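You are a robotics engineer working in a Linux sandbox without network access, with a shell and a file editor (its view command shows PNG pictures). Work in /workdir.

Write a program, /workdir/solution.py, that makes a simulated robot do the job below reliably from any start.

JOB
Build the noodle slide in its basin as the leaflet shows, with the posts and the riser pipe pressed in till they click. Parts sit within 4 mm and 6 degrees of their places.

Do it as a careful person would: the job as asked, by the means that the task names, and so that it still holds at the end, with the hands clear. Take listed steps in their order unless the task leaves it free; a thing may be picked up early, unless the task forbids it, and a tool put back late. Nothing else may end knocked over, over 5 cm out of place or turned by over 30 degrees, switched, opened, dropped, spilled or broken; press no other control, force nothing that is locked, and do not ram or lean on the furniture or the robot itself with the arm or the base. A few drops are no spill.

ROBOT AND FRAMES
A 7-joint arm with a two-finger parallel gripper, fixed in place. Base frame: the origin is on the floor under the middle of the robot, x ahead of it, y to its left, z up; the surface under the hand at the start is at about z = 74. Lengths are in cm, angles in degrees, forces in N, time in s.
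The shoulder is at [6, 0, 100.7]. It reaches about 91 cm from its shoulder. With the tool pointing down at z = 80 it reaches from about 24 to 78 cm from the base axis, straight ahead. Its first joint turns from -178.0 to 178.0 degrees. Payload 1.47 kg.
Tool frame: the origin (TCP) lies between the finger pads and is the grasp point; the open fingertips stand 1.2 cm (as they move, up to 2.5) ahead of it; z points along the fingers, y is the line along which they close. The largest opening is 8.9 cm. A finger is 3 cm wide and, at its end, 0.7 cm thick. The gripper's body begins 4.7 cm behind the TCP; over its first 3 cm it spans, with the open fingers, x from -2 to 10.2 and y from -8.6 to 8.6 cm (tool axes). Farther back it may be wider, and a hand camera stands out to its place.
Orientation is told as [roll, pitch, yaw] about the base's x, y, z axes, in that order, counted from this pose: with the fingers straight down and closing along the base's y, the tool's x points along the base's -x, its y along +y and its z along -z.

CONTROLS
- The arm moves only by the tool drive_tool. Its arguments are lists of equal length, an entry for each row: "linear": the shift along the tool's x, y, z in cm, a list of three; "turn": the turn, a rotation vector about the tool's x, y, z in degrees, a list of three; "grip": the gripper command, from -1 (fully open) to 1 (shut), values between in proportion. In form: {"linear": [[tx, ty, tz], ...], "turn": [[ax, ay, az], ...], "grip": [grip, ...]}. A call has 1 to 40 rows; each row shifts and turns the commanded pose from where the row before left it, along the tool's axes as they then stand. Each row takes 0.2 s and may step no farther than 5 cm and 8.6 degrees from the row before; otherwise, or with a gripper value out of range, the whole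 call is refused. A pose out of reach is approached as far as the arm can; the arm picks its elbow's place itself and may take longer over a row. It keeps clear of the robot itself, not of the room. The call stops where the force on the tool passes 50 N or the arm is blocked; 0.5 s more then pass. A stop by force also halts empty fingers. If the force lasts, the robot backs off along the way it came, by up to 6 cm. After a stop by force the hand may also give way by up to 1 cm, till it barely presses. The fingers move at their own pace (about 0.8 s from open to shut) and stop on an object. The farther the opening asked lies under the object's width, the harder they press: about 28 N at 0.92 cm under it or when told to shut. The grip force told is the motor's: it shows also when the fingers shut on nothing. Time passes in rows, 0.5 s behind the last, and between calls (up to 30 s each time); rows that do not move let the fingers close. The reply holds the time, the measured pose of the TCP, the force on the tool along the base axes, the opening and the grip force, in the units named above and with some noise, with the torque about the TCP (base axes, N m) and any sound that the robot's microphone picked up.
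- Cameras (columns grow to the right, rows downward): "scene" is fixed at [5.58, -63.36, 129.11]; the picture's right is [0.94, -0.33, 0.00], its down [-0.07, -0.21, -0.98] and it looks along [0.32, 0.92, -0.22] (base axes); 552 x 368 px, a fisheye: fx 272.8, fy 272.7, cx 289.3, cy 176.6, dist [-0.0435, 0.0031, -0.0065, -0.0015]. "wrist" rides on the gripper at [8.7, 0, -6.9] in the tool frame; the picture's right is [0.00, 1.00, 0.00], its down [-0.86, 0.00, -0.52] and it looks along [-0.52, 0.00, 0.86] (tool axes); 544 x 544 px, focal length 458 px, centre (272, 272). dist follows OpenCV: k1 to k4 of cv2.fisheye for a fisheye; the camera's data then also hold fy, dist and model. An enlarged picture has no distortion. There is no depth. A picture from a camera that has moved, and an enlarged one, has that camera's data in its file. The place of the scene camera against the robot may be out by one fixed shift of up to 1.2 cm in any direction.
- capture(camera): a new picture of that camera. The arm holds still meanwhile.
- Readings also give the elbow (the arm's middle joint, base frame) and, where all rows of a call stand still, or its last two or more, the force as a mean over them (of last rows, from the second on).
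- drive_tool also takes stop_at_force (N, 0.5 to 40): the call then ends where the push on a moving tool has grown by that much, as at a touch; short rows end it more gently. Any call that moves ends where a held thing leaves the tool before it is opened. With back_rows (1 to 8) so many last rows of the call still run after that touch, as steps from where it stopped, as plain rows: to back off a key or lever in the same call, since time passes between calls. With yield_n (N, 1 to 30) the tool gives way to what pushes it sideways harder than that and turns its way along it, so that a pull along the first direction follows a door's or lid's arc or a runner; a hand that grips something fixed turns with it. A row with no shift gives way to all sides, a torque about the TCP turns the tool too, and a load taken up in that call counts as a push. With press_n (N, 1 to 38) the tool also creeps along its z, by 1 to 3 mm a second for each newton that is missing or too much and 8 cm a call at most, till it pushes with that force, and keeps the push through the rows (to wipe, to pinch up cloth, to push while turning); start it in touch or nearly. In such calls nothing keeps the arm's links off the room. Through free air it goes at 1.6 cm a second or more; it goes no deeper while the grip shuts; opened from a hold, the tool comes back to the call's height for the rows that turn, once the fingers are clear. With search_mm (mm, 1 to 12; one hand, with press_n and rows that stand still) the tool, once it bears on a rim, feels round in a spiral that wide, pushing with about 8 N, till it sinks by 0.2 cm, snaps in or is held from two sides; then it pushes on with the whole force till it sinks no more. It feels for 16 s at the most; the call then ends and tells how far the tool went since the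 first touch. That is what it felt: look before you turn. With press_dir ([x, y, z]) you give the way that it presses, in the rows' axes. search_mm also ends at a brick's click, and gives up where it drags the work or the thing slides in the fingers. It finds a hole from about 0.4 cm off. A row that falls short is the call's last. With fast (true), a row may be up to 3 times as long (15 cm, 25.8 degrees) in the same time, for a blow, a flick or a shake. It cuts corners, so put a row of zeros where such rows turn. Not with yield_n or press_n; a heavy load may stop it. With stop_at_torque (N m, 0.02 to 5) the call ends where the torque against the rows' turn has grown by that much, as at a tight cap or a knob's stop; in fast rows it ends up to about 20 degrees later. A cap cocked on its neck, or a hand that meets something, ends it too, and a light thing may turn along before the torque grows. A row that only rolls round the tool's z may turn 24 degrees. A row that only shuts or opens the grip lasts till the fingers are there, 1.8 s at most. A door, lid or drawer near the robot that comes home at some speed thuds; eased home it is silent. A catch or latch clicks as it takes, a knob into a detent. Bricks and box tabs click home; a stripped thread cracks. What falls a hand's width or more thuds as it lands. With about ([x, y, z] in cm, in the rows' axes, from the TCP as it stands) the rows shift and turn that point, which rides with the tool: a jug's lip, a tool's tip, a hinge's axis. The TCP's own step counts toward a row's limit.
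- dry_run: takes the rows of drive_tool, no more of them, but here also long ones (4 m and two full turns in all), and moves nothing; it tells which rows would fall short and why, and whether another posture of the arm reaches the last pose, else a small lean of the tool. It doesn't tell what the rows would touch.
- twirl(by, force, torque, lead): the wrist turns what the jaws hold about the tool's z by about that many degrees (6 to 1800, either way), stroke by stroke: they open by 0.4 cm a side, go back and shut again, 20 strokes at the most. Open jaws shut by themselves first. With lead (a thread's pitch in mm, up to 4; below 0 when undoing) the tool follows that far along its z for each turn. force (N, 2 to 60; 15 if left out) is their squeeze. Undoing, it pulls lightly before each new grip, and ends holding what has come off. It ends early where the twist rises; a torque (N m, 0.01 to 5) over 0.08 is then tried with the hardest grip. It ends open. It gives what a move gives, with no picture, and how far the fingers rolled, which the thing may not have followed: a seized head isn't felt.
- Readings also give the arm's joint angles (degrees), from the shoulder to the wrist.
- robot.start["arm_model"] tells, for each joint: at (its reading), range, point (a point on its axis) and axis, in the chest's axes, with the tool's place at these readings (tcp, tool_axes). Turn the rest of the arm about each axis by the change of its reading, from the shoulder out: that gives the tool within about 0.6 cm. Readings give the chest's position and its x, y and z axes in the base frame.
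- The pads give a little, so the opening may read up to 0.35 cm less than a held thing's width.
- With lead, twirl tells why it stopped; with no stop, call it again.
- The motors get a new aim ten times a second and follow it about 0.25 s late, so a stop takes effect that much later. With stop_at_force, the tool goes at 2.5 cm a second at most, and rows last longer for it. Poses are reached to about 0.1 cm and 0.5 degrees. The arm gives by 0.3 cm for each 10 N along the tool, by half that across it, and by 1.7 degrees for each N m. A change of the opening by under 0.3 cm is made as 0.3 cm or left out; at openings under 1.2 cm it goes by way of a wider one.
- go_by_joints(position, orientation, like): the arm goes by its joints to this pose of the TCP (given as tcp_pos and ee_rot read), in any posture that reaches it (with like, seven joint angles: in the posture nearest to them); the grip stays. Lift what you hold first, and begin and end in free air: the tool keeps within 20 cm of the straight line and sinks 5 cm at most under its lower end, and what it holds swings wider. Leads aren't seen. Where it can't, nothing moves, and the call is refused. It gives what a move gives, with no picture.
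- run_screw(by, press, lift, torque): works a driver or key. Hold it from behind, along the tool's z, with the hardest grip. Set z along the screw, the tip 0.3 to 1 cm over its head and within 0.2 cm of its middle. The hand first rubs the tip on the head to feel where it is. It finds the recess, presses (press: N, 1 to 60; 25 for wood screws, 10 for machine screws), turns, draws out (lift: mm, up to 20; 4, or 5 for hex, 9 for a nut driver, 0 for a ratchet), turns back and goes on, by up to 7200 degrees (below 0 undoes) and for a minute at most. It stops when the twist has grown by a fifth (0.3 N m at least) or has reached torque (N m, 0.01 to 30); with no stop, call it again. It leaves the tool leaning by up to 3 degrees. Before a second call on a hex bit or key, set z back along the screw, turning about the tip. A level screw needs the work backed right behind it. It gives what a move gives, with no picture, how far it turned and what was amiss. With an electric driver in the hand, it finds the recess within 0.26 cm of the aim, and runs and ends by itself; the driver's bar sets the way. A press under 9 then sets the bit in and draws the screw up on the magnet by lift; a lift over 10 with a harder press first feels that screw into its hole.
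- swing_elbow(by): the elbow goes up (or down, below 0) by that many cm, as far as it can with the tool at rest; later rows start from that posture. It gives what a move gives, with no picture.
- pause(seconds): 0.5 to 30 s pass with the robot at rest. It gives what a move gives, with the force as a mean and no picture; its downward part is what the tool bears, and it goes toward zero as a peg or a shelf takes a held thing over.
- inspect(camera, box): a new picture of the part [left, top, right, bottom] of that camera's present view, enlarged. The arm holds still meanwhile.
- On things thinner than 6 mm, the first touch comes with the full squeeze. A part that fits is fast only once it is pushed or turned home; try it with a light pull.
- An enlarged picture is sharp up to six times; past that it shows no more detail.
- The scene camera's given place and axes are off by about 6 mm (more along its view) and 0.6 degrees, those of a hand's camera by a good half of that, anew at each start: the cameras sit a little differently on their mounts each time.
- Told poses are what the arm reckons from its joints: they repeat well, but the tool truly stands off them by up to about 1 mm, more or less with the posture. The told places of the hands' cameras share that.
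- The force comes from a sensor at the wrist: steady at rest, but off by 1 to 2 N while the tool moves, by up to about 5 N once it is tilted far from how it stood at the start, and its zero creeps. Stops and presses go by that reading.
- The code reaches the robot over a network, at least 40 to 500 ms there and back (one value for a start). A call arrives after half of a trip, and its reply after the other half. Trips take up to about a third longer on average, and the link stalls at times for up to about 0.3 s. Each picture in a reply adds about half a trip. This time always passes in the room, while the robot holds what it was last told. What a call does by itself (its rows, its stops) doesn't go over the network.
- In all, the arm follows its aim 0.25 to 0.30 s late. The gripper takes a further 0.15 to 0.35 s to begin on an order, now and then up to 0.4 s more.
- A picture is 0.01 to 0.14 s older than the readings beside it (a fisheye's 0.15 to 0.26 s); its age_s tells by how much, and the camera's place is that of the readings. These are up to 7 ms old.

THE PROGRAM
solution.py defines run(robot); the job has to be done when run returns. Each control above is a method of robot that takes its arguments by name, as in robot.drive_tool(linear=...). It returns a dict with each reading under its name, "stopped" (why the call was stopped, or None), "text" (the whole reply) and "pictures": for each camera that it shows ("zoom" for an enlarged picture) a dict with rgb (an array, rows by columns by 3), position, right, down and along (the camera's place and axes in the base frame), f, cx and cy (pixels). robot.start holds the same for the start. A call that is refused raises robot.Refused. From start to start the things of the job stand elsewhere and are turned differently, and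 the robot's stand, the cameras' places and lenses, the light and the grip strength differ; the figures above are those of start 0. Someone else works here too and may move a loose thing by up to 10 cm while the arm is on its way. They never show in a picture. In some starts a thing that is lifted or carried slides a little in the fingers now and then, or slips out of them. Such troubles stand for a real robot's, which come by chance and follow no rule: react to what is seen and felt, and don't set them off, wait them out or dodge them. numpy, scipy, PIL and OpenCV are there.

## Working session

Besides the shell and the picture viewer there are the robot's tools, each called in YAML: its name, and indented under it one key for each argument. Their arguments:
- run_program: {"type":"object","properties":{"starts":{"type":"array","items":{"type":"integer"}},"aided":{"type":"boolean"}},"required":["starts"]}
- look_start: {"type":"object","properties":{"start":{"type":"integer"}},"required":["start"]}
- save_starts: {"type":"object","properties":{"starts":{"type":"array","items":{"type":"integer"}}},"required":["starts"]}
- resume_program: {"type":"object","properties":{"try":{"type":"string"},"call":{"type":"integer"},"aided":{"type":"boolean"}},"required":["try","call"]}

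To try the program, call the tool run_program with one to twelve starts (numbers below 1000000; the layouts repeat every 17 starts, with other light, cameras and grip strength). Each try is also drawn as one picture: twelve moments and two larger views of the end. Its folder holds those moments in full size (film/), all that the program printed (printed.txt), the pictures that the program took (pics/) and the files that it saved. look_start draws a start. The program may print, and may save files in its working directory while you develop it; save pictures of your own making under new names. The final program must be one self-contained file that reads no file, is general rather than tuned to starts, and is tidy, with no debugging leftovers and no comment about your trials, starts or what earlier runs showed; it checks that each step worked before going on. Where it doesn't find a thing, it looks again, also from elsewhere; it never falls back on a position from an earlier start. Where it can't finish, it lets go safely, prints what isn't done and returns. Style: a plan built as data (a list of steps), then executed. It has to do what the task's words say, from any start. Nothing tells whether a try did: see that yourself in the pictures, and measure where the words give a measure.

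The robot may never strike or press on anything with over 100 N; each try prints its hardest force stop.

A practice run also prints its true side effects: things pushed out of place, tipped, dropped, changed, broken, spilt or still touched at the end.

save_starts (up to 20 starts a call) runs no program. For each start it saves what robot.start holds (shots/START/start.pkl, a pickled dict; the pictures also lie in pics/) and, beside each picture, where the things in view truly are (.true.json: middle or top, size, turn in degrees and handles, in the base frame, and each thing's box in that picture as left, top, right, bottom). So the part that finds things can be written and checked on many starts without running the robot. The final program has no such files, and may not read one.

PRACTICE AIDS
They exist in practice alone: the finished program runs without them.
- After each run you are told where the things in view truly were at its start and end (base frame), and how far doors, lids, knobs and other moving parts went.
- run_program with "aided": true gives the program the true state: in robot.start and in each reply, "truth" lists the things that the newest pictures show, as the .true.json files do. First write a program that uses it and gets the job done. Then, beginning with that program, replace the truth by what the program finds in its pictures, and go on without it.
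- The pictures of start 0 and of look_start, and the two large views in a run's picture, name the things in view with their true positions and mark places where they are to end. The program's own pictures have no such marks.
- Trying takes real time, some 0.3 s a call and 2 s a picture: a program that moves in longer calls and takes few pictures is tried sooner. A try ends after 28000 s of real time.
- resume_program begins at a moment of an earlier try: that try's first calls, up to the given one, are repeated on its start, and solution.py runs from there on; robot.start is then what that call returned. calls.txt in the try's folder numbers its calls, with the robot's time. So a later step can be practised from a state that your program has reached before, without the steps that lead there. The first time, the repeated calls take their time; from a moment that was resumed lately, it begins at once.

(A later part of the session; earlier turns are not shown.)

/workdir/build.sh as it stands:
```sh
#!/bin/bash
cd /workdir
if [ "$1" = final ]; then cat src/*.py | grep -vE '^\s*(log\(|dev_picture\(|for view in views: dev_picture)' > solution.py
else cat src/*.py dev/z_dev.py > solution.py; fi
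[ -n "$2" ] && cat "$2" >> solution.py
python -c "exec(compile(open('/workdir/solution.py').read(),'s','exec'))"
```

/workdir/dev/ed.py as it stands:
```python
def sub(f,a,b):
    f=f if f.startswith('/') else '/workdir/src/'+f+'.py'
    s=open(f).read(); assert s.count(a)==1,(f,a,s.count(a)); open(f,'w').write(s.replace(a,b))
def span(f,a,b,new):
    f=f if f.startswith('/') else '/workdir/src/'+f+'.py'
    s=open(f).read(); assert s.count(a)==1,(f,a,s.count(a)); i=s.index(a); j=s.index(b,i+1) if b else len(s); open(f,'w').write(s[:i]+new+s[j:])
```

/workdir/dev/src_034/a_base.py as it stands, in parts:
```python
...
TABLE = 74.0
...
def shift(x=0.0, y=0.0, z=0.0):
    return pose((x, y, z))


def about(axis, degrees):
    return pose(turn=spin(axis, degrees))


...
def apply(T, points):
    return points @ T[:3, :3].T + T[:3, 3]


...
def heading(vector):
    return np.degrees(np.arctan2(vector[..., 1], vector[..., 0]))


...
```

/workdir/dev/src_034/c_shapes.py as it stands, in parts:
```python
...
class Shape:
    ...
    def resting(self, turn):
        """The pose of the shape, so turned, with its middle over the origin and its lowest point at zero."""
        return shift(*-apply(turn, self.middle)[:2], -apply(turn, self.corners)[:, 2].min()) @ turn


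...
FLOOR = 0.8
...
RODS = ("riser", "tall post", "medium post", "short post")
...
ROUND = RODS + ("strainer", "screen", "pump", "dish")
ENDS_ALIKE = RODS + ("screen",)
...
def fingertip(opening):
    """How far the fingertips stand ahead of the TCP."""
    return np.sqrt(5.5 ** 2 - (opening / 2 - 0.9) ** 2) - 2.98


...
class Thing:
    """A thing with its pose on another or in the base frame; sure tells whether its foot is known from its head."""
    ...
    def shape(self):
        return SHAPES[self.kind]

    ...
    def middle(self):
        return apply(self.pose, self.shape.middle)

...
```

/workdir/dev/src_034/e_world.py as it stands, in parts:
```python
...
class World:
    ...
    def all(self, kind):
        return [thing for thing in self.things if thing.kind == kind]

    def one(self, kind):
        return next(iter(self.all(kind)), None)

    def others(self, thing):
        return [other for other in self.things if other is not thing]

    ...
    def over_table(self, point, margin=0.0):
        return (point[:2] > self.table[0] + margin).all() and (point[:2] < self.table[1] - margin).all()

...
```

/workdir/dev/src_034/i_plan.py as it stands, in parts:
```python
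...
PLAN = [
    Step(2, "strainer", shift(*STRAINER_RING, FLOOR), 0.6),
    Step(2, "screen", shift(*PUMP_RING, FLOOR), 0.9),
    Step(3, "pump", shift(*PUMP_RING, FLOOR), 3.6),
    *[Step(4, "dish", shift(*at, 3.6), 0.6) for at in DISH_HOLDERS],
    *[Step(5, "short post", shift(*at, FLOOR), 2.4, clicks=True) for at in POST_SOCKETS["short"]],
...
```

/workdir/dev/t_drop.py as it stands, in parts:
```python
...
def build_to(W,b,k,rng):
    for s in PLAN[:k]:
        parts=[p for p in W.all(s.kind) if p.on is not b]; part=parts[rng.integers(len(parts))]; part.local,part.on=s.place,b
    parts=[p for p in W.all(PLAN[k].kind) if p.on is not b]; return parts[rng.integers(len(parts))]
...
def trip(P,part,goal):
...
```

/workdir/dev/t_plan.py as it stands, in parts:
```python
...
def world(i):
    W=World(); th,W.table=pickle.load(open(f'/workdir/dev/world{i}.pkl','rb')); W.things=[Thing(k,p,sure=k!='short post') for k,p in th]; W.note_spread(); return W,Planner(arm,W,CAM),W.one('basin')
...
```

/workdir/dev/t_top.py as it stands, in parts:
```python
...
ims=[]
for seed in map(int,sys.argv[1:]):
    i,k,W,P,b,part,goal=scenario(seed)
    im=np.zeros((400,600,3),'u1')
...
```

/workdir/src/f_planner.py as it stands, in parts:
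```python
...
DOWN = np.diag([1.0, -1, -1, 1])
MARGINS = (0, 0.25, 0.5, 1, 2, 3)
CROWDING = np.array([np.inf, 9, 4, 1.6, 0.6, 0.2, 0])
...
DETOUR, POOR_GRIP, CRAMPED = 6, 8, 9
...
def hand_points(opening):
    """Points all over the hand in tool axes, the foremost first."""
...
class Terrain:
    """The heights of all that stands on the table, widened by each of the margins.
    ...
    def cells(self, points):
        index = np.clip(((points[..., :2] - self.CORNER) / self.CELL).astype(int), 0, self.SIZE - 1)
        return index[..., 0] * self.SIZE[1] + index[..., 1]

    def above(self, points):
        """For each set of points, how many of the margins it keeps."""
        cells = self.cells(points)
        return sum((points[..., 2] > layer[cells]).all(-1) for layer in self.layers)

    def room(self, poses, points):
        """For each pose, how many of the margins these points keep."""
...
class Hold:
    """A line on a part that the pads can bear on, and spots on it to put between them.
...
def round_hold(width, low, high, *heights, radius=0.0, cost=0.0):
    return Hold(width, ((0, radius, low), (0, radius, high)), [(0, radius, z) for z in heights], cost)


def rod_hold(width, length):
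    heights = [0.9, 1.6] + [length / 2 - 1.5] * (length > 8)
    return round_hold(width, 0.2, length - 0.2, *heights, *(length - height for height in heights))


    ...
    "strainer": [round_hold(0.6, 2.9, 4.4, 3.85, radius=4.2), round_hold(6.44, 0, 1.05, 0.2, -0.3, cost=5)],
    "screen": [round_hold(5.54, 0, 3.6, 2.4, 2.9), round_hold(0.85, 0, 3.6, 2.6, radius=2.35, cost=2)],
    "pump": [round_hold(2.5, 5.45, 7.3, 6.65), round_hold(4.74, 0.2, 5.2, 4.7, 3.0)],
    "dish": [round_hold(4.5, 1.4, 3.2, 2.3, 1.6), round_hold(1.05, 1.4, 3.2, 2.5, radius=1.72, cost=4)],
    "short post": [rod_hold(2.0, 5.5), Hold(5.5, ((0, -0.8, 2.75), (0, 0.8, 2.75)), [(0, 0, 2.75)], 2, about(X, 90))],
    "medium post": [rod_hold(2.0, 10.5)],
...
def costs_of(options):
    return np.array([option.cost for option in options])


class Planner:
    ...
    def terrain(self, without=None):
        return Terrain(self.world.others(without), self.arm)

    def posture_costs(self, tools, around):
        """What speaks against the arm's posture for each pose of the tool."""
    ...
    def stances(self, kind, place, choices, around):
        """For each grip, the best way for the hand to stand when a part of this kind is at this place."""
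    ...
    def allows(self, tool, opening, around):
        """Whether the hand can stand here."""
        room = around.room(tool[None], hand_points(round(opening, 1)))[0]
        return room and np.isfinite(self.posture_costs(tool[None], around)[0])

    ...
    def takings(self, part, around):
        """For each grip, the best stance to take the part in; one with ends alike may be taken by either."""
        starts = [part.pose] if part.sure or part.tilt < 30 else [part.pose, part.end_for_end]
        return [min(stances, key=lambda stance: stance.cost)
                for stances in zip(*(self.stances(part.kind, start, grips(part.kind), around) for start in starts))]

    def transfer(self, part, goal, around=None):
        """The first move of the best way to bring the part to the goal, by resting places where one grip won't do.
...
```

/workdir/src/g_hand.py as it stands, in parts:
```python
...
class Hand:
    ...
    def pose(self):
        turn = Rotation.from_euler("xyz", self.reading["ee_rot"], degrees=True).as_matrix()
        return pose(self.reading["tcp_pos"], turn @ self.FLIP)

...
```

```bash
cd /workdir && pkill -f t_drop.py; cat > dev/t_wall.py <<'EOF'
# t_wall.py seed count : rods rolled against a wall
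__name__='x'; import sys; sys.argv[0]='t_wall'; exec(open('/workdir/dev/t_drop.py').read())
for seed in range(int(sys.argv[1]),int(sys.argv[1])+int(sys.argv[2])):
    rng=np.random.default_rng(seed); i=rng.integers(17); W,P,b=world(i)
    k=rng.choice([k for k,s in enumerate(PLAN) if s.kind in RODS+('screen','pump')]); part=build_to(W,b,k,rng); ter=Terrain(W.others(part),arm,(0,)); r=part.shape.high[0]
    while True:
        where=rng.choice(['out','out','in','rack']); base,hx,hy,z={'out':(b,18+r+.03,12+r+.03,0),'in':(b,17.66-r-.03,11.66-r-.03,FLOOR),'rack':(W.one('rack'),9.6+r,4.75+r,0)}[where]
        side=rng.integers(4); u=rng.uniform(-1,1)
        loc=shift((hx,-hx)[side%2],u*hy*.7,z)@about(Z,90) if side<2 else shift(u*hx*.7,(hy,-hy)[side%2],z)
        T=base.pose@loc@part.shape.resting(about(Y,90)); c=apply(T,part.shape.cloud)
        if cKDTree(np.concatenate([apply(o.pose,o.shape.points) for o in W.others(part)])).query(c[c[:,2]>TABLE+z+.6])[0].min()>0.02 and (ter.above(c[None]+[0,0,.3]).all() or (ter.layers[0][ter.cells(c)]<c[:,2]+.3).mean()>.8) and W.over_table(T[:3,3],2): break
    part.local,part.on=T,None; part.sure=part.kind not in ENDS_ALIKE
    print(seed,'w',i,where,part.kind,' > '.join(trip(P,part,b.pose@PLAN[k].place)),flush=True)
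EOF
for s in 0 100; do (OMP_NUM_THREADS=1 timeout 240 python dev/t_wall.py $s 30 > /tmp/wall_$s.txt 2>&1 &) ; done; sleep 200; cat /tmp/wall_*.txt | cut -c1-220
```

```text
0 w 14 out medium post ROLL(inf) 1.6/35 2s > FAIL [36. 24. 75.] take inf blockers []
1 w 8 rack medium post ROLL(inf) 2.5/20 2s > ROLL(inf) 4.5/20 3s > 7 w2.0 take 2/30 put 2/60 3s
2 w 14 rack short post ROLL(9) 1.6/0 19s > 25 w5.5 take 5/30 put 0/0 stage90 18s > 8 w2.0 take 2/45 put 3/45 2s
3 w 13 out screen FAIL [51. -5. 77.] take inf blockers []
4 w 12 out tall post ROLL(inf) 1.6/0 2s > ROLL(inf) 1.6/0 2s > FAIL [51. 41. 75.] take inf blockers []
5 w 11 out tall post ROLL(inf) 1.6/0 2s > ROLL(inf) 1.6/0 2s > ROLL(inf) 3.5/0 2s > 16 w2.0 take 2/0 put 0/0 stage90 6s > 6 w2.0 take 1/30 put 2/60 1s
6 w 7 out medium post ROLL(inf) 1.6/20 2s > ROLL(inf) 1.6/20 2s > ROLL(inf) 1.6/20 2s > 24 w2.0 take 10/0 put 0/0 stage90 7s > 6 w2.0 take 1/30 put 2/60 2s
7 w 16 rack medium post 9 w2.0 take 3/30 put 3/60 2s
8 w 12 out short post ROLL(inf) 1.6/20 2s > 29 w5.5 take 5/15 put 0/0 stage90 19s > 8 w2.0 take 3/60 put 2/30 2s
9 w 7 rack tall post 6 w2.0 take 1/30 put 2/60 2s
10 w 13 out tall post ROLL(inf) 1.6/0 2s > ROLL(inf) 1.6/0 2s > ROLL(inf) 3.5/0 2s > 17 w2.0 take 2/0 put 0/0 stage90 7s > 6 w2.0 take 1/30 put 2/60 2s
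11 w 2 rack pump 24 w4.7 take 10/15 put 0/15 stage90 7s > 6 w2.5 take 2/45 put 2/45 1s
12 w 10 out short post ROLL(inf) 1.6/35 2s > 27 w5.5 take 4/15 put 0/0 stage90 17s > 7 w2.0 take 1/45 put 3/45 2s
13 w 15 out tall post 16 w2.0 take 2/0 put 0/0 stage90 6s > 6 w2.0 take 1/30 put 2/60 1s
14 w 2 rack tall post 16 w2.0 take 2/0 put 0/0 stage90 6s > 6 w2.0 take 1/30 put 2/60 1s
15 w 15 out riser ROLL(inf) 1.6/0 2s > ROLL(inf) 1.6/0 2s > ROLL(inf) 1.6/0 2s > 25 w1.6 take 10/0 put 0/0 stage90 9s > 7 w1.6 take 1/30 put 2/60 2s
100 w 13 out tall post ROLL(inf) 1.6/20 2s > ROLL(inf) 1.6/20 2s > ROLL(inf) 1.6/20 2s > 24 w2.0 take 10/0 put 0/0 stage90 7s > 6 w2.0 take 1/30 put 2/60 1s
101 w 5 in tall post FAIL [61. -6. 76.] take inf blockers []
102 w 7 in pump FAIL [57. 15. 77.] take inf blockers []
103 w 9 out short post 28 w5.5 take 5/0 put 0/0 stage90 20s > 11 w2.0 take 1/45 put 7/45 2s
104 w 11 out tall post ROLL(inf) 1.6/20 2s > ROLL(inf) 1.6/20 2s > FAIL [64. 15. 75.] take inf blockers []
105 w 4 in medium post ROLL(inf) 1.6/0 2s > FAIL [59. 29. 76.] take inf blockers []
106 w 9 out tall post 17 w2.0 take 2/0 put 0/0 stage90 7s > 6 w2.0 take 1/30 put 2/60 2s
107 w 1 out medium post ROLL(inf) 1.6/0 2s > ROLL(inf) 2.5/0 2s > ROLL(11) 2.5/20 8s > 17 w2.0 take 2/0 put 0/0 stage90 8s > 6 w2.0 take 1/45 put 2/45 2s
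108 w 0 out tall post ROLL(inf) 1.6/0 2s > ROLL(inf) 1.6/0 2s > ROLL(10) 3.5/0 6s > 16 w2.0 take 2/0 put 0/0 stage90 7s > 6 w2.0 take 1/30 put 2/60 2s
109 w 9 out medium post FAIL [50. 35. 75.] take inf blockers []
110 w 10 in tall post FAIL [61. 23. 76.] take inf blockers []
111 w 8 in pump FAIL [43.  0. 77.] take inf blockers []
112 w 3 rack pump 8 w2.5 take 2/30 put 2/60 1s
113 w 4 rack screen 11 w5.5 take 3/60 put 6/30 1s
114 w 2 out riser ROLL(inf) 1.6/0 3s > ROLL(inf) 1.6/0 3s > ROLL(inf) 3.5/20 3s > 17 w1.6 take 2/0 put 0/0 stage90 10s > 7 w1.6 take 1/30 put 2/60 3s
115 w 10 out riser 16 w1.6 take 1/0 put 0/0 stage90 10s > 7 w1.6 take 1/45 put 1/45 3s
116 w 4 in pump 28 w2.5 take 12/30 put 0/0 stage90 7s > 6 w2.5 take 3/60 put 1/30 1s
117 w 2 out tall post ROLL(inf) 1.6/0 1s > ROLL(inf) 1.6/0 1s > ROLL(inf) 1.6/0 2s > ROLL(10) 2.5/20 6s > 15 w2.0 take 1/0 put 0/0 stage90 6s > 6 w2.0 take 1/30 put 2/60 1s
118 w 6 out tall post ROLL(inf) 1.6/0 2s > ROLL(inf) 1.6/0 2s > ROLL(12) 3.5/0 6s > 16 w2.0 take 2/15 put 0/15 stage90 6s > 6 w2.0 take 1/30 put 2/60 2s
```

```bash
cd /workdir && pkill -f t_wall.py; cat > dev/x_wall.py <<'EOF'
import sys
src=open('/workdir/dev/t_wall.py').read().replace("for seed in range(int(sys.argv[1]),int(sys.argv[1])+int(sys.argv[2])):","ims=[]\nfor seed in map(int,sys.argv[1:]):")
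src+='''
    ter=P.terrain(); h=(ter.layers[0].reshape(Terrain.SIZE)-TABLE); im=cv2.applyColorMap(np.clip(h*22,0,255).astype('u1'),cv2.COLORMAP_JET)
    c=((part.middle[:2]-Terrain.CORNER)/.25).astype(int); im=cv2.resize(im[c[0]-60:c[0]+60,c[1]-60:c[1]+60],(420,420),interpolation=cv2.INTER_NEAREST); cv2.putText(im,str(seed),(5,25),0,.8,(255,255,255),2); ims.append(im)
    print('   room',P.terrain(part).room((shift(z=.3)@part.pose)[None],part.shape.cloud))
while len(ims)%3: ims.append(ims[0]*0)
cv2.imwrite('/workdir/pics/a.png',np.vstack([np.hstack(ims[i:i+3]) for i in range(0,len(ims),3)]))
'''
exec(src)
EOF
OMP_NUM_THREADS=1 python dev/x_wall.py 0 4 104 109 105 110 | cut -c1-200; grep -n "def rolling" -A22 src/f_planner.py | head -30
```

```text
0 w 14 out medium post ROLL(inf) 1.6/35 2s > FAIL [36. 24. 75.] take inf blockers []
   room [1]
4 w 12 out tall post ROLL(inf) 1.6/0 2s > ROLL(inf) 1.6/0 2s > FAIL [51. 41. 75.] take inf blockers []
   room [4]
104 w 11 out tall post ROLL(inf) 1.6/20 1s > ROLL(inf) 1.6/20 1s > FAIL [64. 15. 75.] take inf blockers []
   room [4]
109 w 9 out medium post FAIL [50. 35. 75.] take inf blockers []
   room [0]
105 w 4 in medium post ROLL(inf) 1.6/0 2s > FAIL [59. 29. 76.] take inf blockers []
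   room [2]
110 w 10 in tall post FAIL [61. 23. 76.] take inf blockers []
   room [0]
394:    def rolling(self, part):
395-        """A pose of the shut fingers on a lying round part, and a stroke that rolls it into more room; or None.
396-
397-        The part rolls half as far as the fingers go, so it comes to their rear edge.
398-        """
399-        if part.kind not in ROUND or abs(part.tilt - 90) > 8:
400-            return None
401-        around, length, tools, strokes = self.terrain(part), part.shape.high[2] * part.pose[:3, 2], [], []
402-        crest = part.middle + Z * part.shape.high[0]
403-        for side, along, rear, turn, lean in product((-90, 90), (0, -0.2, 0.2), (0.55, 1, 1.5, 2), (0, 180),
404-                                                     (0, -20, 20, -35, 35)):
405-            ahead = pose(crest + along * length) @ about(Z, heading(length) + side)
406-            tools.append(ahead @ shift(1.5 - rear) @ about(X, lean) @ about(Z, turn) @ DOWN @ shift(z=-fingertip(0)))
407-            strokes.append((2 * rear + 0.5) * ahead[:3, 0])
408-        tools, lifted = np.array(tools), shift(z=0.3) @ part.pose
409-        ends = np.array([pose(stroke) @ tool for stroke, tool in zip(strokes, tools)])
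410-        rolled = around.room(np.array([pose(stroke / 2) @ lifted for stroke in strokes]), part.shape.cloud)
411-        rolled *= rolled > around.room(lifted[None], part.shape.cloud)
412-        costs = 3 * CROWDING[rolled] + sum(self.posture_costs(poses, around) / 2 for poses in (tools, ends))
413-        costs += CROWDING[np.minimum(*(around.room(poses, hand_points(0)) for poses in (tools, ends)))] / 2
414-        return (tools[costs.argmin()], strokes[costs.argmin()]) if np.isfinite(costs).any() else None
415-
416-    def blockers(self, part, goal, loose):
```

View /workdir/pics/a.png

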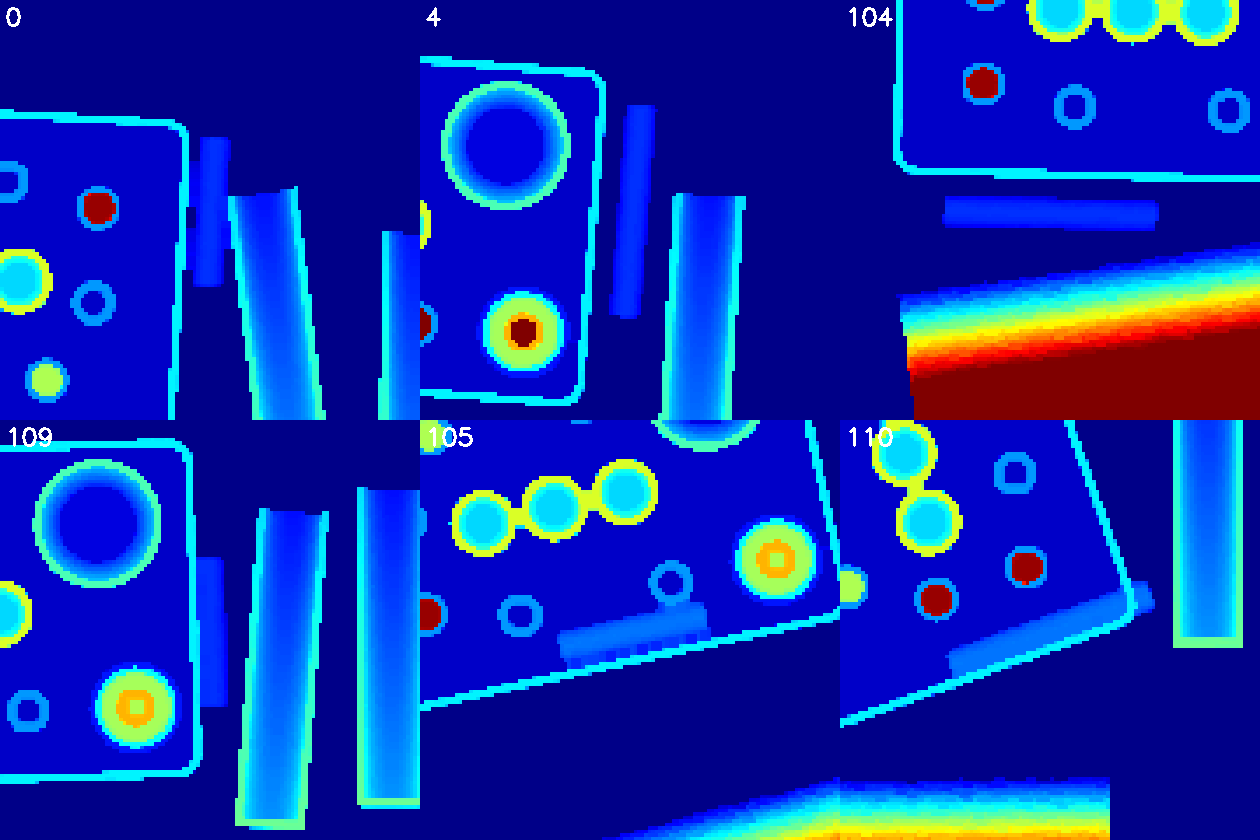

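```bash
cd /workdir && PYTHONPATH=dev python - <<'EOF'
from ed import *
span('f_planner','''    def rolling(self, part):''',None,'''    def hardship(self, part, around):
        """How hard the part is to take or, where there is no way to, how closely it is hemmed in."""
        room = around.above(part.cloud + 0.3 * Z)
        return min(costs_of(self.takings(part, around)).min(), 5 * CRAMPED - room) if room else np.inf

    def rolling(self, part):
        """A pose of the shut fingers on a lying round part, and a stroke that rolls it to an easier place; or None.

        The part rolls half as far as the fingers go, so the stroke ends with it under their rear edge.
        """
        if part.kind not in ROUND or abs(part.tilt - 90) > 8:
            return None
        around, length = self.terrain(part), part.shape.high[2] * part.pose[:3, 2]
        crest, now, ways = part.middle + part.shape.high[0] * Z, self.hardship(part, around), [(np.inf, None)]
        for side, rear in product((-90, 90), (0.55, 1, 1.5, 2)):
            ahead = about(Z, heading(length) + side)
            stroke = (2 * rear + 0.5) * ahead[:3, 0]
            tools = np.array([pose(crest + along * length) @ ahead @ shift(1.5 - rear) @ about(X, lean) @ about(Z, turn)
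                              for along, lean, turn in product((0, -0.2, 0.2), (0, -20, 20, -35, 35), (0, 180))])
            tools = tools @ DOWN @ shift(z=-fingertip(0))
            costs = sum(self.posture_costs(poses, around) + CROWDING[around.room(poses, hand_points(0))]
                        for poses in (tools, pose(stroke) @ tools))
            rolled = Thing(part.kind, pose(stroke / 2) @ part.pose, sure=part.sure)
            if np.isfinite(costs).any() and (then := self.hardship(rolled, around)) < now - 0.5:
                ways.append((then + costs.min() / 5 - 2 * rear, (tools[costs.argmin()], stroke)))
        return min(ways, key=lambda way: way[0])[1]

    def blockers(self, part, goal, loose):
        """Those of the loose things that stand in the way of the move that would be best without them all.

        Where there is no move even so, those that lie close by.
        """
        bare = Terrain([thing for thing in self.world.others(part) if thing not in loose], self.arm)
        way, alone = self.transfer(part, goal, bare), {other: Terrain([other], self.arm) for other in loose}
        alone.pop(part)
        if not np.isfinite(way.cost):
            return [other for other in alone if alone[other].above(part.cloud + 0.3 * Z) < len(MARGINS)]
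        ends = [way.stance] + (self.stances(part.kind, goal, [way.grip], bare) if way.place is goal else [])
        return [other for other in alone if not all(self.allows(end.tool, end.opening, alone[other]) for end in ends)]
''')
sub('f_planner','''        way, alone = self.transfer(part, goal, bare), {other: Terrain([other], self.arm) for other in loose}
        alone.pop(part)
''','''        alone = {other: Terrain([other], self.arm) for other in loose if other is not part}
        way = self.transfer(part, goal, bare)
''')
EOF
for s in 0 100; do (OMP_NUM_THREADS=1 timeout 170 python dev/t_wall.py $s 16 > /tmp/wall_$s.txt 2>&1 &) ; done; sleep 150; cat /tmp/wall_*.txt | cut -c1-200
```

```text
0 w 14 out medium post ROLL(inf) 1.6/35 3s > FAIL [36. 24. 75.] take inf blockers ['long chute']
1 w 8 rack medium post ROLL(inf) 4.5/20 4s > 9 w2.0 take 4/30 put 2/60 2s
2 w 14 rack short post ROLL(9) 1.6/0 17s > 25 w5.5 take 5/30 put 0/0 stage90 17s > 8 w2.0 take 2/45 put 3/45 2s
3 w 13 out screen FAIL [51. -5. 77.] take inf blockers []
4 w 12 out tall post ROLL(inf) 1.6/0 2s > ROLL(inf) 3.5/35 4s > 21 w2.0 take 7/15 put 0/15 stage90 7s > 6 w2.0 take 1/30 put 2/60 2s
5 w 11 out tall post ROLL(inf) 1.6/0 2s > ROLL(inf) 3.5/0 3s > 20 w2.0 take 6/0 put 0/0 stage90 6s > 6 w2.0 take 1/30 put 2/60 1s
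6 w 7 out medium post ROLL(inf) 1.6/20 3s > ROLL(inf) 2.5/20 3s > ROLL(11) 3.5/20 9s > 16 w2.0 take 2/15 put 0/15 stage90 7s > 6 w2.0 take 1/30 put 2/60 2s
7 w 16 rack medium post 9 w2.0 take 3/30 put 3/60 2s
8 w 12 out short post ROLL(inf) 1.6/20 3s > 29 w5.5 take 5/15 put 0/0 stage90 18s > 8 w2.0 take 3/60 put 2/30 2s
9 w 7 rack tall post 6 w2.0 take 1/30 put 2/60 2s
10 w 13 out tall post ROLL(inf) 1.6/0 2s > ROLL(inf) 3.5/0 4s > 20 w2.0 take 6/0 put 0/0 stage90 6s > 6 w2.0 take 1/30 put 2/60 2s
100 w 13 out tall post ROLL(inf) 1.6/20 2s > ROLL(inf) 3.5/20 3s > ROLL(10) 1.6/20 8s > 21 w2.0 take 7/15 put 0/15 stage90 6s > 6 w2.0 take 1/30 put 2/60 1s
101 w 5 in tall post FAIL [61. -6. 76.] take inf blockers []
102 w 7 in pump FAIL [57. 15. 77.] take inf blockers []
103 w 9 out short post 28 w5.5 take 5/0 put 0/0 stage90 19s > 11 w2.0 take 1/45 put 7/45 2s
104 w 11 out tall post ROLL(inf) 1.6/20 2s > ROLL(inf) 2.5/20 3s > 25 w2.0 take 11/0 put 0/0 stage90 7s > 6 w2.0 take 1/30 put 2/60 1s
105 w 4 in medium post ROLL(inf) 1.6/0 3s > FAIL [59. 29. 76.] take inf blockers []
106 w 9 out tall post 17 w2.0 take 2/0 put 0/0 stage90 6s > 6 w2.0 take 1/30 put 2/60 1s
107 w 1 out medium post ROLL(inf) 1.6/0 2s > ROLL(inf) 3.5/0 4s > ROLL(10) 4.5/20 9s > 15 w2.0 take 1/0 put 0/0 stage90 7s > 6 w2.0 take 1/45 put 2/45 2s
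108 w 0 out tall post ROLL(inf) 1.6/0 2s > ROLL(inf) 2.5/0 3s > ROLL(10) 4.5/0 9s > 15 w2.0 take 1/0 put 0/0 stage90 6s > 6 w2.0 take 1/30 put 2/60 1s
109 w 9 out medium post FAIL [50. 35. 75.] take inf blockers ['long chute']
110 w 10 in tall post FAIL [61. 23. 76.] take inf blockers ['long chute']
111 w 8 in pump FAIL [43.  0. 77.] take inf blockers []
112 w 3 rack pump 8 w2.5 take 2/30 put 2/60 1s
113 w 4 rack screen 11 w5.5 take 3/60 put 6/30 1s
```

```bash
cd /workdir && pkill -f t_wall.py; OMP_NUM_THREADS=1 python dev/x_wall.py 3 102 111 | cut -c1-200; dev/resume.sh 037_start47 656; sed -n 640,656p runs/037_start47/calls.txt
```

```text
3 w 13 out screen FAIL [51. -5. 77.] take inf blockers []
   room [0]
102 w 7 in pump FAIL [57. 15. 77.] take inf blockers []
   room [0]
111 w 8 in pump FAIL [43.  0. 77.] take inf blockers []
   room [0]
640 1061.0 s drive_tool
641 1061.9 s drive_tool
642 1062.7 s drive_tool
643 1068.5 s drive_tool
644 1070.8 s drive_tool
645 1073.5 s drive_tool
646 1075.3 s drive_tool
647 1075.4 s capture
648 1077.6 s drive_tool
649 1080.1 s go_by_joints
650 1081.0 s drive_tool
651 1081.0 s capture
652 1083.3 s go_by_joints
653 1084.1 s drive_tool
654 1084.2 s capture
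655 1091.7 s pause
656 1092.9 s drive_tool
```

View /workdir/pics/a.png

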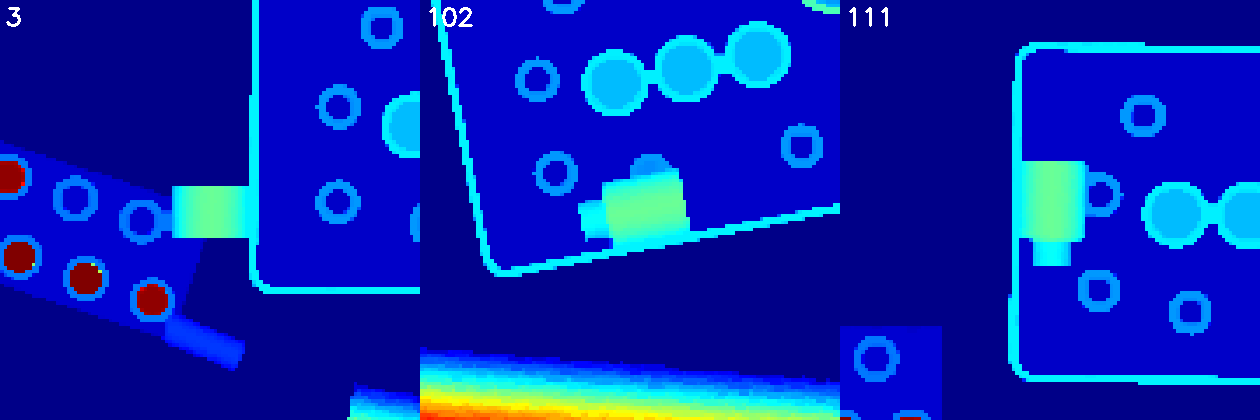

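```bash
cd /workdir && PYTHONPATH=dev python - <<'EOF'
from ed import *
sub('f_planner','''def rod_hold(width, length):''','''def end_hold(length, cost, radius=0.0):
    """Across the two ends of a round part that lies."""
    return Hold(length, [(0, side - radius, length / 2) for side in (-0.8, 0.8)], [(0, -radius, length / 2)], cost,
                about(X, 90))


def rod_hold(width, length):''')
sub('f_planner','''round_hold(0.85, 0, 3.6, 2.6, radius=2.35, cost=2)],''','''round_hold(0.85, 0, 3.6, 2.6, radius=2.35, cost=2),
               end_hold(3.6, 6, radius=2.0)],''')
sub('f_planner','''round_hold(4.74, 0.2, 5.2, 4.7, 3.0)],''','''round_hold(4.74, 0.2, 5.2, 4.7, 3.0), end_hold(7.3, 6, radius=0.6)],''')
sub('f_planner','''Hold(5.5, ((0, -0.8, 2.75), (0, 0.8, 2.75)), [(0, 0, 2.75)], 2, about(X, 90))],''','''end_hold(5.5, 2)],''')
EOF
OMP_NUM_THREADS=1 python dev/x_wall.py 3 102 111 112 113 116 8| cut -c1-200; dev/resume.sh 037_start47 656
```

```text
3 w 13 out screen 27 w3.6 take 2/15 put 0/0 stage90 7s > 12 w5.5 take 2/45 put 6/45 1s
   room [0]
102 w 7 in pump 22 w7.3 take 2/0 put 0/0 stage90 7s > 6 w2.5 take 2/45 put 2/45 1s
   room [0]
111 w 8 in pump 22 w7.3 take 1/15 put 0/0 stage90 8s > 5 w2.5 take 1/45 put 2/45 1s
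   room [0]
112 w 3 rack pump 8 w2.5 take 2/30 put 2/60 1s
   room [0]
113 w 4 rack screen 11 w5.5 take 3/60 put 6/30 1s
   room [0]
116 w 4 in pump 22 w7.3 take 2/0 put 0/0 stage90 7s > 6 w2.5 take 3/60 put 1/30 1s
   room [0]
8 w 12 out short post ROLL(inf) 1.6/20 3s > 29 w5.5 take 5/15 put 0/0 stage90 16s > 8 w2.0 take 3/60 put 2/30 2s
   room [0]
```

resume_program:
  try: "037_start47"
  call: 647
  aided: true

```text
start 47: the program ran to its end; ended at 1918 s after 389 calls; force stops 0; side effects: none; picture: runs/038_start47/film.png
truly, at the start (base frame, cm): noodle basin middle [44.4, 15.9, 76.1], turned -91.0 degrees; long chute middle [49.1, 39.8, 76.7], turned 176.0 degrees; short chute middle [44.5, 66.0, 76.5], turned 175.0 degrees; long chute middle [45.3, 48.8, 76.7], turned -178.0 degrees; relish dish middle [25.0, 23.6, 75.6], turned -111.0 degrees; relish dish middle [27.9, 45.1, 75.6], turned 1.0 degrees; pump screen middle [59.2, -35.5, 75.8], turned 62.0 degrees; water pump middle [30.9, -25.3, 77.6], turned 62.0 degrees; noodle strainer middle [31.0, -15.7, 76.2], turned -4.0 degrees; short post middle [59.8, -5.4, 75.4], turned 73.0 degrees; short post middle [28.0, -4.2, 75.0], turned -15.0 degrees; medium post middle [48.0, -19.4, 80.0], turned -108.0 degrees; medium post middle [56.9, -9.2, 80.0], turned -108.0 degrees; tall post middle [55.3, -13.9, 82.3], turned -108.0 degrees; tall post middle [53.7, -18.7, 82.3], turned -108.0 degrees; riser pipe middle [52.1, -23.4, 83.2], turned -108.0 degrees
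truly, at the end (base frame, cm): noodle basin middle [44.2, 15.8, 76.1], turned -90.0 degrees; long chute middle [37.2, 12.5, 81.9], turned 90.0 degrees; short chute middle [25.4, 74.4, 76.0], turned 156.0 degrees; long chute middle [45.3, 48.8, 76.7], turned -178.0 degrees; relish dish middle [44.3, 9.4, 79.2], turned 97.0 degrees; relish dish middle [44.2, 14.7, 79.2], turned -56.0 degrees; relish dish middle [44.3, 19.8, 79.2], turned -63.0 degrees; pump screen middle [51.4, 29.2, 76.6], turned 180.0 degrees; water pump middle [51.4, 29.1, 78.4], turned 145.0 degrees; pump spout middle [30.0, 61.9, 75.8], turned -101.0 degrees; noodle strainer middle [38.1, 27.1, 77.0], turned 107.0 degrees; medium post middle [49.7, 3.9, 80.2], turned -117.0 degrees; medium post middle [42.9, 4.0, 80.2], turned -162.0 degrees; tall post middle [51.2, 10.5, 82.3], turned 76.0 degrees; tall post middle [51.2, 21.5, 82.3], turned 4.0 degrees; riser pipe middle [51.4, 29.1, 88.7], turned 10.0 degrees
Trying again: the tall post does not click.
Trying again: it slipped out of the fingers.
Trying again: there is no way to take the short chute.
Trying again: there is no way to take the short chute.
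Trying again: there is no way to take the short chute.
Trying again: there is no way to take the short chute.
Trying again: there is no way to take the short chute.
Trying again: there is no way to take the short chute.
Trying again: there is no way to take the short chute.
Stopping: too many attempts.
Not done: step 9 (short chute), step 10 (long chute), step 11 (spout)
VERIFY 0.32 cm 1.0 deg pump (0.2 -0.2 -0.05) 0deg riser (0.2 -0.2 -0.15) 0deg short chute MISSING long chute MISSING spout MISSING
```

```bash
cd /workdir; grep -vE " (match|check) " runs/038_start47/log.txt | cut -c1-230 | head -90
```

```text
#4 1076s update tall post (-0.4 -0.14 0) [s0.9 c0.99 e0.77 k0.99] TRUE-EST (6.15 -15.75 -7.2) tilt 90
#4 1076s update tall post (-0.05 -0.34 0) [s0.5 c0.96 e0.94 k1.00] TRUE-EST (-0.09 0.04 0) tilt 90
#4 1076s STEP tall post 1.71 2.00 15 goal
#7 1082s update tall post (0.05 0.14 0) [s0.9 c1.00 e0.74 k0.89] TRUE-EST (0 -0.19 0.2) tilt 0
#11 1089s gripped tall post 2.00 F: [-0.3, 0.6, -0.7] | mean force: [-0.31, 0.61, -0.65] | w: 1.99
#15 1094s basin (0.2 -0.29 0.39) [s0.2 c0.91 e0.77 k0.97] TRUE-EST (-0.01 0.05 0.02) tilt 0 dyaw 0.0
#15 1094s held (0.09 -0.04 -0.15 0 0.24 -0.02) [s1.0 c0.92 e0.85 k0.86] TRUE-EST (0.05 -0.02 0.17) tilt 1
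#17 1098s basin (0 -0.01 0) [s0.2 c0.99 e0.75 k0.94] TRUE-EST (-0.01 0.05 0.02) tilt 0 dyaw 0.0
#17 1098s held (0.04 0.01 0.03 -0.09 -0.12 -0.02) [s1.0 c0.92 e0.86 k0.87] TRUE-EST (-0.01 0.01 0.12) tilt 0
#19 1106s lowered (0.03 0.05 0.07) F: [-0.5, 0.5, 0.3] | w: 1.99 | stopped in row 26: touch
#20 1108s pressed 22 88.93 F: [-6.1, -2.9, 21.2] | mean force: [-4.93, -2.02, 17.81] | w: 1.99 | heard: snap
#23 1112s basin (0.01 0.01 -0.03) [s0.2 c0.98 e0.78 k0.98] TRUE-EST (-0.02 0.06 0.02) tilt 0 dyaw 0.1
#30 1120s update tall post (-0.02 -0.01 -0.06) [s1.0 c0.91 e0.83 k0.89] TRUE-EST (-0.07 0.05 0.06) tilt 90
#35 1133s update tall post (-0.17 0.02 0) [s0.2 c1.00 e0.95 k1.00] TRUE-EST (0.09 0.03 -0.03) tilt 90
#37 1139s touched (0.02 -0.02 0.1) F: [0.6, -0.5, 1.8] | w: 0.0 | stopped in row 12: touch
#38 1144s rolled (2.6 0.02 0.05) F: [0.9, -0.3, 3.9] | w: 0.0
#49 1160s update tall post (-0.08 -0.02 -0.08) [s1.0 c0.98 e0.87 k1.00] TRUE-EST (-0.05 0.05 0.06) tilt 90
#56 1176s update tall post (-0.21 -0.04 0) [s0.7 c0.96 e0.83 k0.99] TRUE-EST (0.16 0.09 -0.02) tilt 90
#58 1182s touched (-0.03 0.02 0.07) F: [0.0, -0.3, 1.8] | w: 0.0 | stopped in row 11: touch
#59 1187s rolled (3.57 0.06 0.08) F: [0.6, -1.0, 4.8] | w: 0.0
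#68 1201s update tall post (-0.13 0.05 -0.14) [s1.0 c0.96 e0.88 k1.00] TRUE-EST (-0.06 0.01 0.12) tilt 90
#68 1201s STEP tall post 8.61 2.00 30 goal
#72 1211s update tall post (-0.04 -0.1 0) [s1.0 c0.97 e0.75 k0.56] TRUE-EST (-0.02 0.11 -0.02) tilt 90
#76 1217s gripped tall post 2.00 F: [-1.0, 0.3, -1.8] | mean force: [-0.89, 0.19, -1.77] | w: 1.99
#85 1227s held (-0.02 0.03 0.2 -0.05 -0.01 -0.09) [s1.0 c0.93 e0.87 k0.48] TRUE-EST (-0.11 -0.01 0.02) tilt 180
#87 1231s basin (0.03 0.11 -0.1) [s0.1 c0.97 e0.73 k1.00] TRUE-EST (-0.13 0.08 0.02) tilt 0 dyaw 0.2
#87 1231s held (-0.02 0.02 -0.01 -0.06 0.05 -0.07) [s0.9 c0.97 e0.89 k0.42] TRUE-EST (-0.07 -0.04 -0.03) tilt 180
#91 1240s lowered (0.12 0.05 0.07) F: [-0.1, -0.1, -1.1] | w: 1.99 | stopped in row 27: touch
#92 1242s pressed 22 88.60 F: [-1.6, 0.3, 18.5] | mean force: [-1.59, -0.08, 15.73] | w: 1.99
#93 1245s pressed 30 86.84 F: [-1.4, 0.1, 20.9] | mean force: [-1.66, 0.08, 21.57] | w: 1.99
#95 1248s TROUBLE the tall post does not click F: [-0.3, 0.1, -1.8] | w: 4.37
#104 1261s update tall post (-0.12 0.04 0.02) [s0.9 c0.99 e0.82 k1.00] TRUE-EST (0 -0.03 0.08) tilt 180
#104 1261s STEP tall post 18.69 2.00 60 stage 90
#108 1278s update tall post (0.09 0.02 0) [s1.0 c1.00 e0.84 k0.63] TRUE-EST (-0.09 -0.05 0.08) tilt 180
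#112 1285s gripped tall post 2.00 F: [-0.3, -0.2, -1.5] | mean force: [-0.41, -0.15, -1.51] | w: 1.99
#126 1300s held (0.04 0 0.01 -0.03 -0.13 -0.09) [s1.0 c0.92 e0.88 k0.87] TRUE-EST (-0.07 0.01 0.05) tilt 90
#128 1304s held (0.03 0 -0.03 0.01 0.07 0.01) [s1.0 c0.96 e0.88 k0.77] TRUE-EST (-0.04 -0.03 0.11) tilt 90
#132 1310s laid (0.06 -0.04 -0.14) F: [0.1, 0.6, -0.7] | w: 1.99 | stopped in row 11: touch
#141 1321s update tall post (0.04 -0.07 -0.2) [s1.0 c0.93 e0.94 k1.00] TRUE-EST (0 0.05 0.2) tilt 90
#141 1321s STEP tall post 6.51 2.00 30 goal
#144 1328s update tall post (0.08 0.09 0) [s1.0 c0.99 e0.65 k0.97] TRUE-EST (-0.07 -0.05 -0.01) tilt 90
#148 1334s gripped tall post 2.00 F: [0.5, -0.9, 1.0] | mean force: [0.43, -0.74, 1.15] | w: 1.99
#160 1347s held (-0.21 0.13 0.3 -0.01 1.25 0.5) [s1.0 c0.94 e0.77 k0.56] TRUE-EST (-0.06 -0.08 0.02) tilt 1
#162 1350s basin (0 0 0.04) [s0.1 c1.00 e0.75 k1.00] TRUE-EST (-0.13 0.08 0.02) tilt 0 dyaw 0.1
#162 1350s held (-0.02 -0.02 0.01 -0.01 0 -0.19) [s1.0 c0.94 e0.81 k0.57] TRUE-EST (-0.16 -0.12 -0.04) tilt 0
#166 1360s lowered (0.06 0.03 0.24) F: [-0.4, 0.2, -1.1] | w: 1.95 | stopped in row 26: touch
#167 1362s pressed 22 88.63 F: [-5.2, -0.4, 21.7] | mean force: [-4.2, -0.05, 17.51] | w: 1.95 | heard: snap
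#170 1366s basin (-0.03 -0.01 -0.04) [s0.1 c1.00 e0.77 k1.00] TRUE-EST (-0.12 0.05 0.02) tilt 0 dyaw 0.2
#175 1376s update long chute (-0.03 -0.01 -0.06) [s1.0 c0.97 e0.89 k0.93] TRUE-EST (-0.14 0.06 0.02) tilt 0 dyaw 0.0
#175 1376s STEP long chute 3.04 4.80 0 goal
#180 1387s update long chute (-0.21 0 -0.08) [s0.9 c0.98 e0.85 k0.95] TRUE-EST (0.07 0.06 0.04) tilt 0 dyaw 0.0
#184 1394s gripped long chute 4.80 F: [0.1, 0.6, 0.5] | mean force: [-0.09, 0.4, 0.46] | w: 4.77
#196 1407s held (-0.01 0.02 0.1 0.03 -0.01 -0.15) [s0.7 c0.97 e0.68 k0.83] TRUE-EST (0.04 -0.11 0.06) tilt 0 dyaw -0.2
#198 1409s held (0.02 0 -0.02 -0.02 0 0.02) [s0.7 c0.96 e0.69 k0.87] TRUE-EST (-0.03 -0.11 0.09) tilt 0 dyaw 0.3
#202 1415s lowered (-0.03 0.04 0.91) F: [-0.9, 0.7, 0.5] | w: 4.77 | stopped in row 11: touch
#203 1417s searched (-0.04 0.15 0.11) F: [-3.8, 3.7, 5.2] | mean force: [-2.37, 2.84, 3.09] | w: 4.77
#206 1421s basin (-0.02 -0.1 0.02) [s0.1 c0.90 e0.82 k1.00] TRUE-EST (-0.02 0.03 0.02) tilt 0 dyaw 0.1
#212 1431s update short chute (-0.07 0.05 -0.05) [s1.0 c0.96 e0.87 k0.99] TRUE-EST (-0.04 -0.01 -0.01) tilt 0 dyaw -0.2
#212 1431s STEP short chute 6.57 4.80 30 goal
#216 1441s update short chute (-0.07 -0.04 -0.1) [s0.9 c0.99 e0.82 k0.98] TRUE-EST (0.03 0.03 0.05) tilt 0 dyaw -0.2
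#220 1449s gripped short chute 4.80 F: [0.2, 0.3, 0.7] | mean force: [0.13, 0.39, 0.65] | w: 4.81
#224 1454s TROUBLE it slipped out of the fingers F: [0.1, 0.4, -0.2] | w: 2.48 | stopped: the held thing left the tool; the commanded pose is now the measured one
#237 1469s searched []
#243 1481s update short chute (-0.12 0.09 0.08) [s1.0 c0.99 e0.73 k1.00] TRUE-EST (0.09 -0.11 -0.08) tilt 176 dyaw 0.0
#243 1481s TROUBLE there is no way to take the short chute F: [-0.1, 0.7, -1.0] | w: 8.8
#256 1526s searched []
#263 1539s update short chute (-0.05 0.03 0.11) [s1.0 c0.99 e0.74 k1.00] TRUE-EST (-0.01 -0.08 -0.11) tilt 176 dyaw -0.0
#263 1539s TROUBLE there is no way to take the short chute F: [-1.4, 0.5, -1.6] | w: 8.8
#276 1587s update basin (0 -0.06 0) [s0.5 c0.94 e0.80 k0.97] TRUE-EST (-0.01 0.09 0.02) tilt 0 dyaw 0.2
#287 1605s searched []
#294 1619s update short chute (-0.04 0.02 0.11) [s1.0 c0.98 e0.74 k1.00] TRUE-EST (-0.02 -0.06 -0.11) tilt 176 dyaw -0.0
#294 1619s TROUBLE there is no way to take the short chute F: [-1.5, 0.2, -1.7] | w: 8.8
#307 1666s searched []
#314 1680s update short chute (-0.04 0.01 0.12) [s1.0 c0.98 e0.74 k1.00] TRUE-EST (-0.01 -0.06 -0.12) tilt 176 dyaw -0.0
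#314 1680s TROUBLE there is no way to take the short chute F: [-1.2, 0.9, -2.2] | w: 8.8
#327 1727s searched []
#337 1744s update basin (0 0.01 0) [s0.5 c0.94 e0.79 k0.97] TRUE-EST (-0.01 0.07 0.02) tilt 0 dyaw 0.1
#344 1757s update short chute (-0.05 0.01 0.09) [s1.0 c0.99 e0.75 k1.00] TRUE-EST (0.01 -0.05 -0.09) tilt 176 dyaw -0.0
#344 1757s TROUBLE there is no way to take the short chute F: [-1.4, 0.4, -2.3] | w: 8.8
#357 1804s searched []
#364 1818s update short chute (-0.04 0.02 0.11) [s1.0 c0.99 e0.75 k1.00] TRUE-EST (-0.01 -0.06 -0.11) tilt 176 dyaw -0.0
#364 1818s TROUBLE there is no way to take the short chute F: [-1.0, 0.6, -1.9] | w: 8.8
#377 1865s searched []
#384 1879s update short chute (-0.06 0.01 0.12) [s1.0 c0.99 e0.73 k1.00] TRUE-EST (-0.01 -0.07 -0.11) tilt 176 dyaw -0.0
#384 1879s TROUBLE there is no way to take the short chute F: [-1.5, 0.5, -1.6] | w: 8.8
#389 1917s VERIFY worst 0.32 cm 1.0 deg pump (0.2 -0.2 -0.05) 0deg riser (0.2 -0.2 -0.15) 0deg short chute MISSING long chute MISSING spout MISSING
#389 1917s END 3411 cpu 1015 MB 227
```

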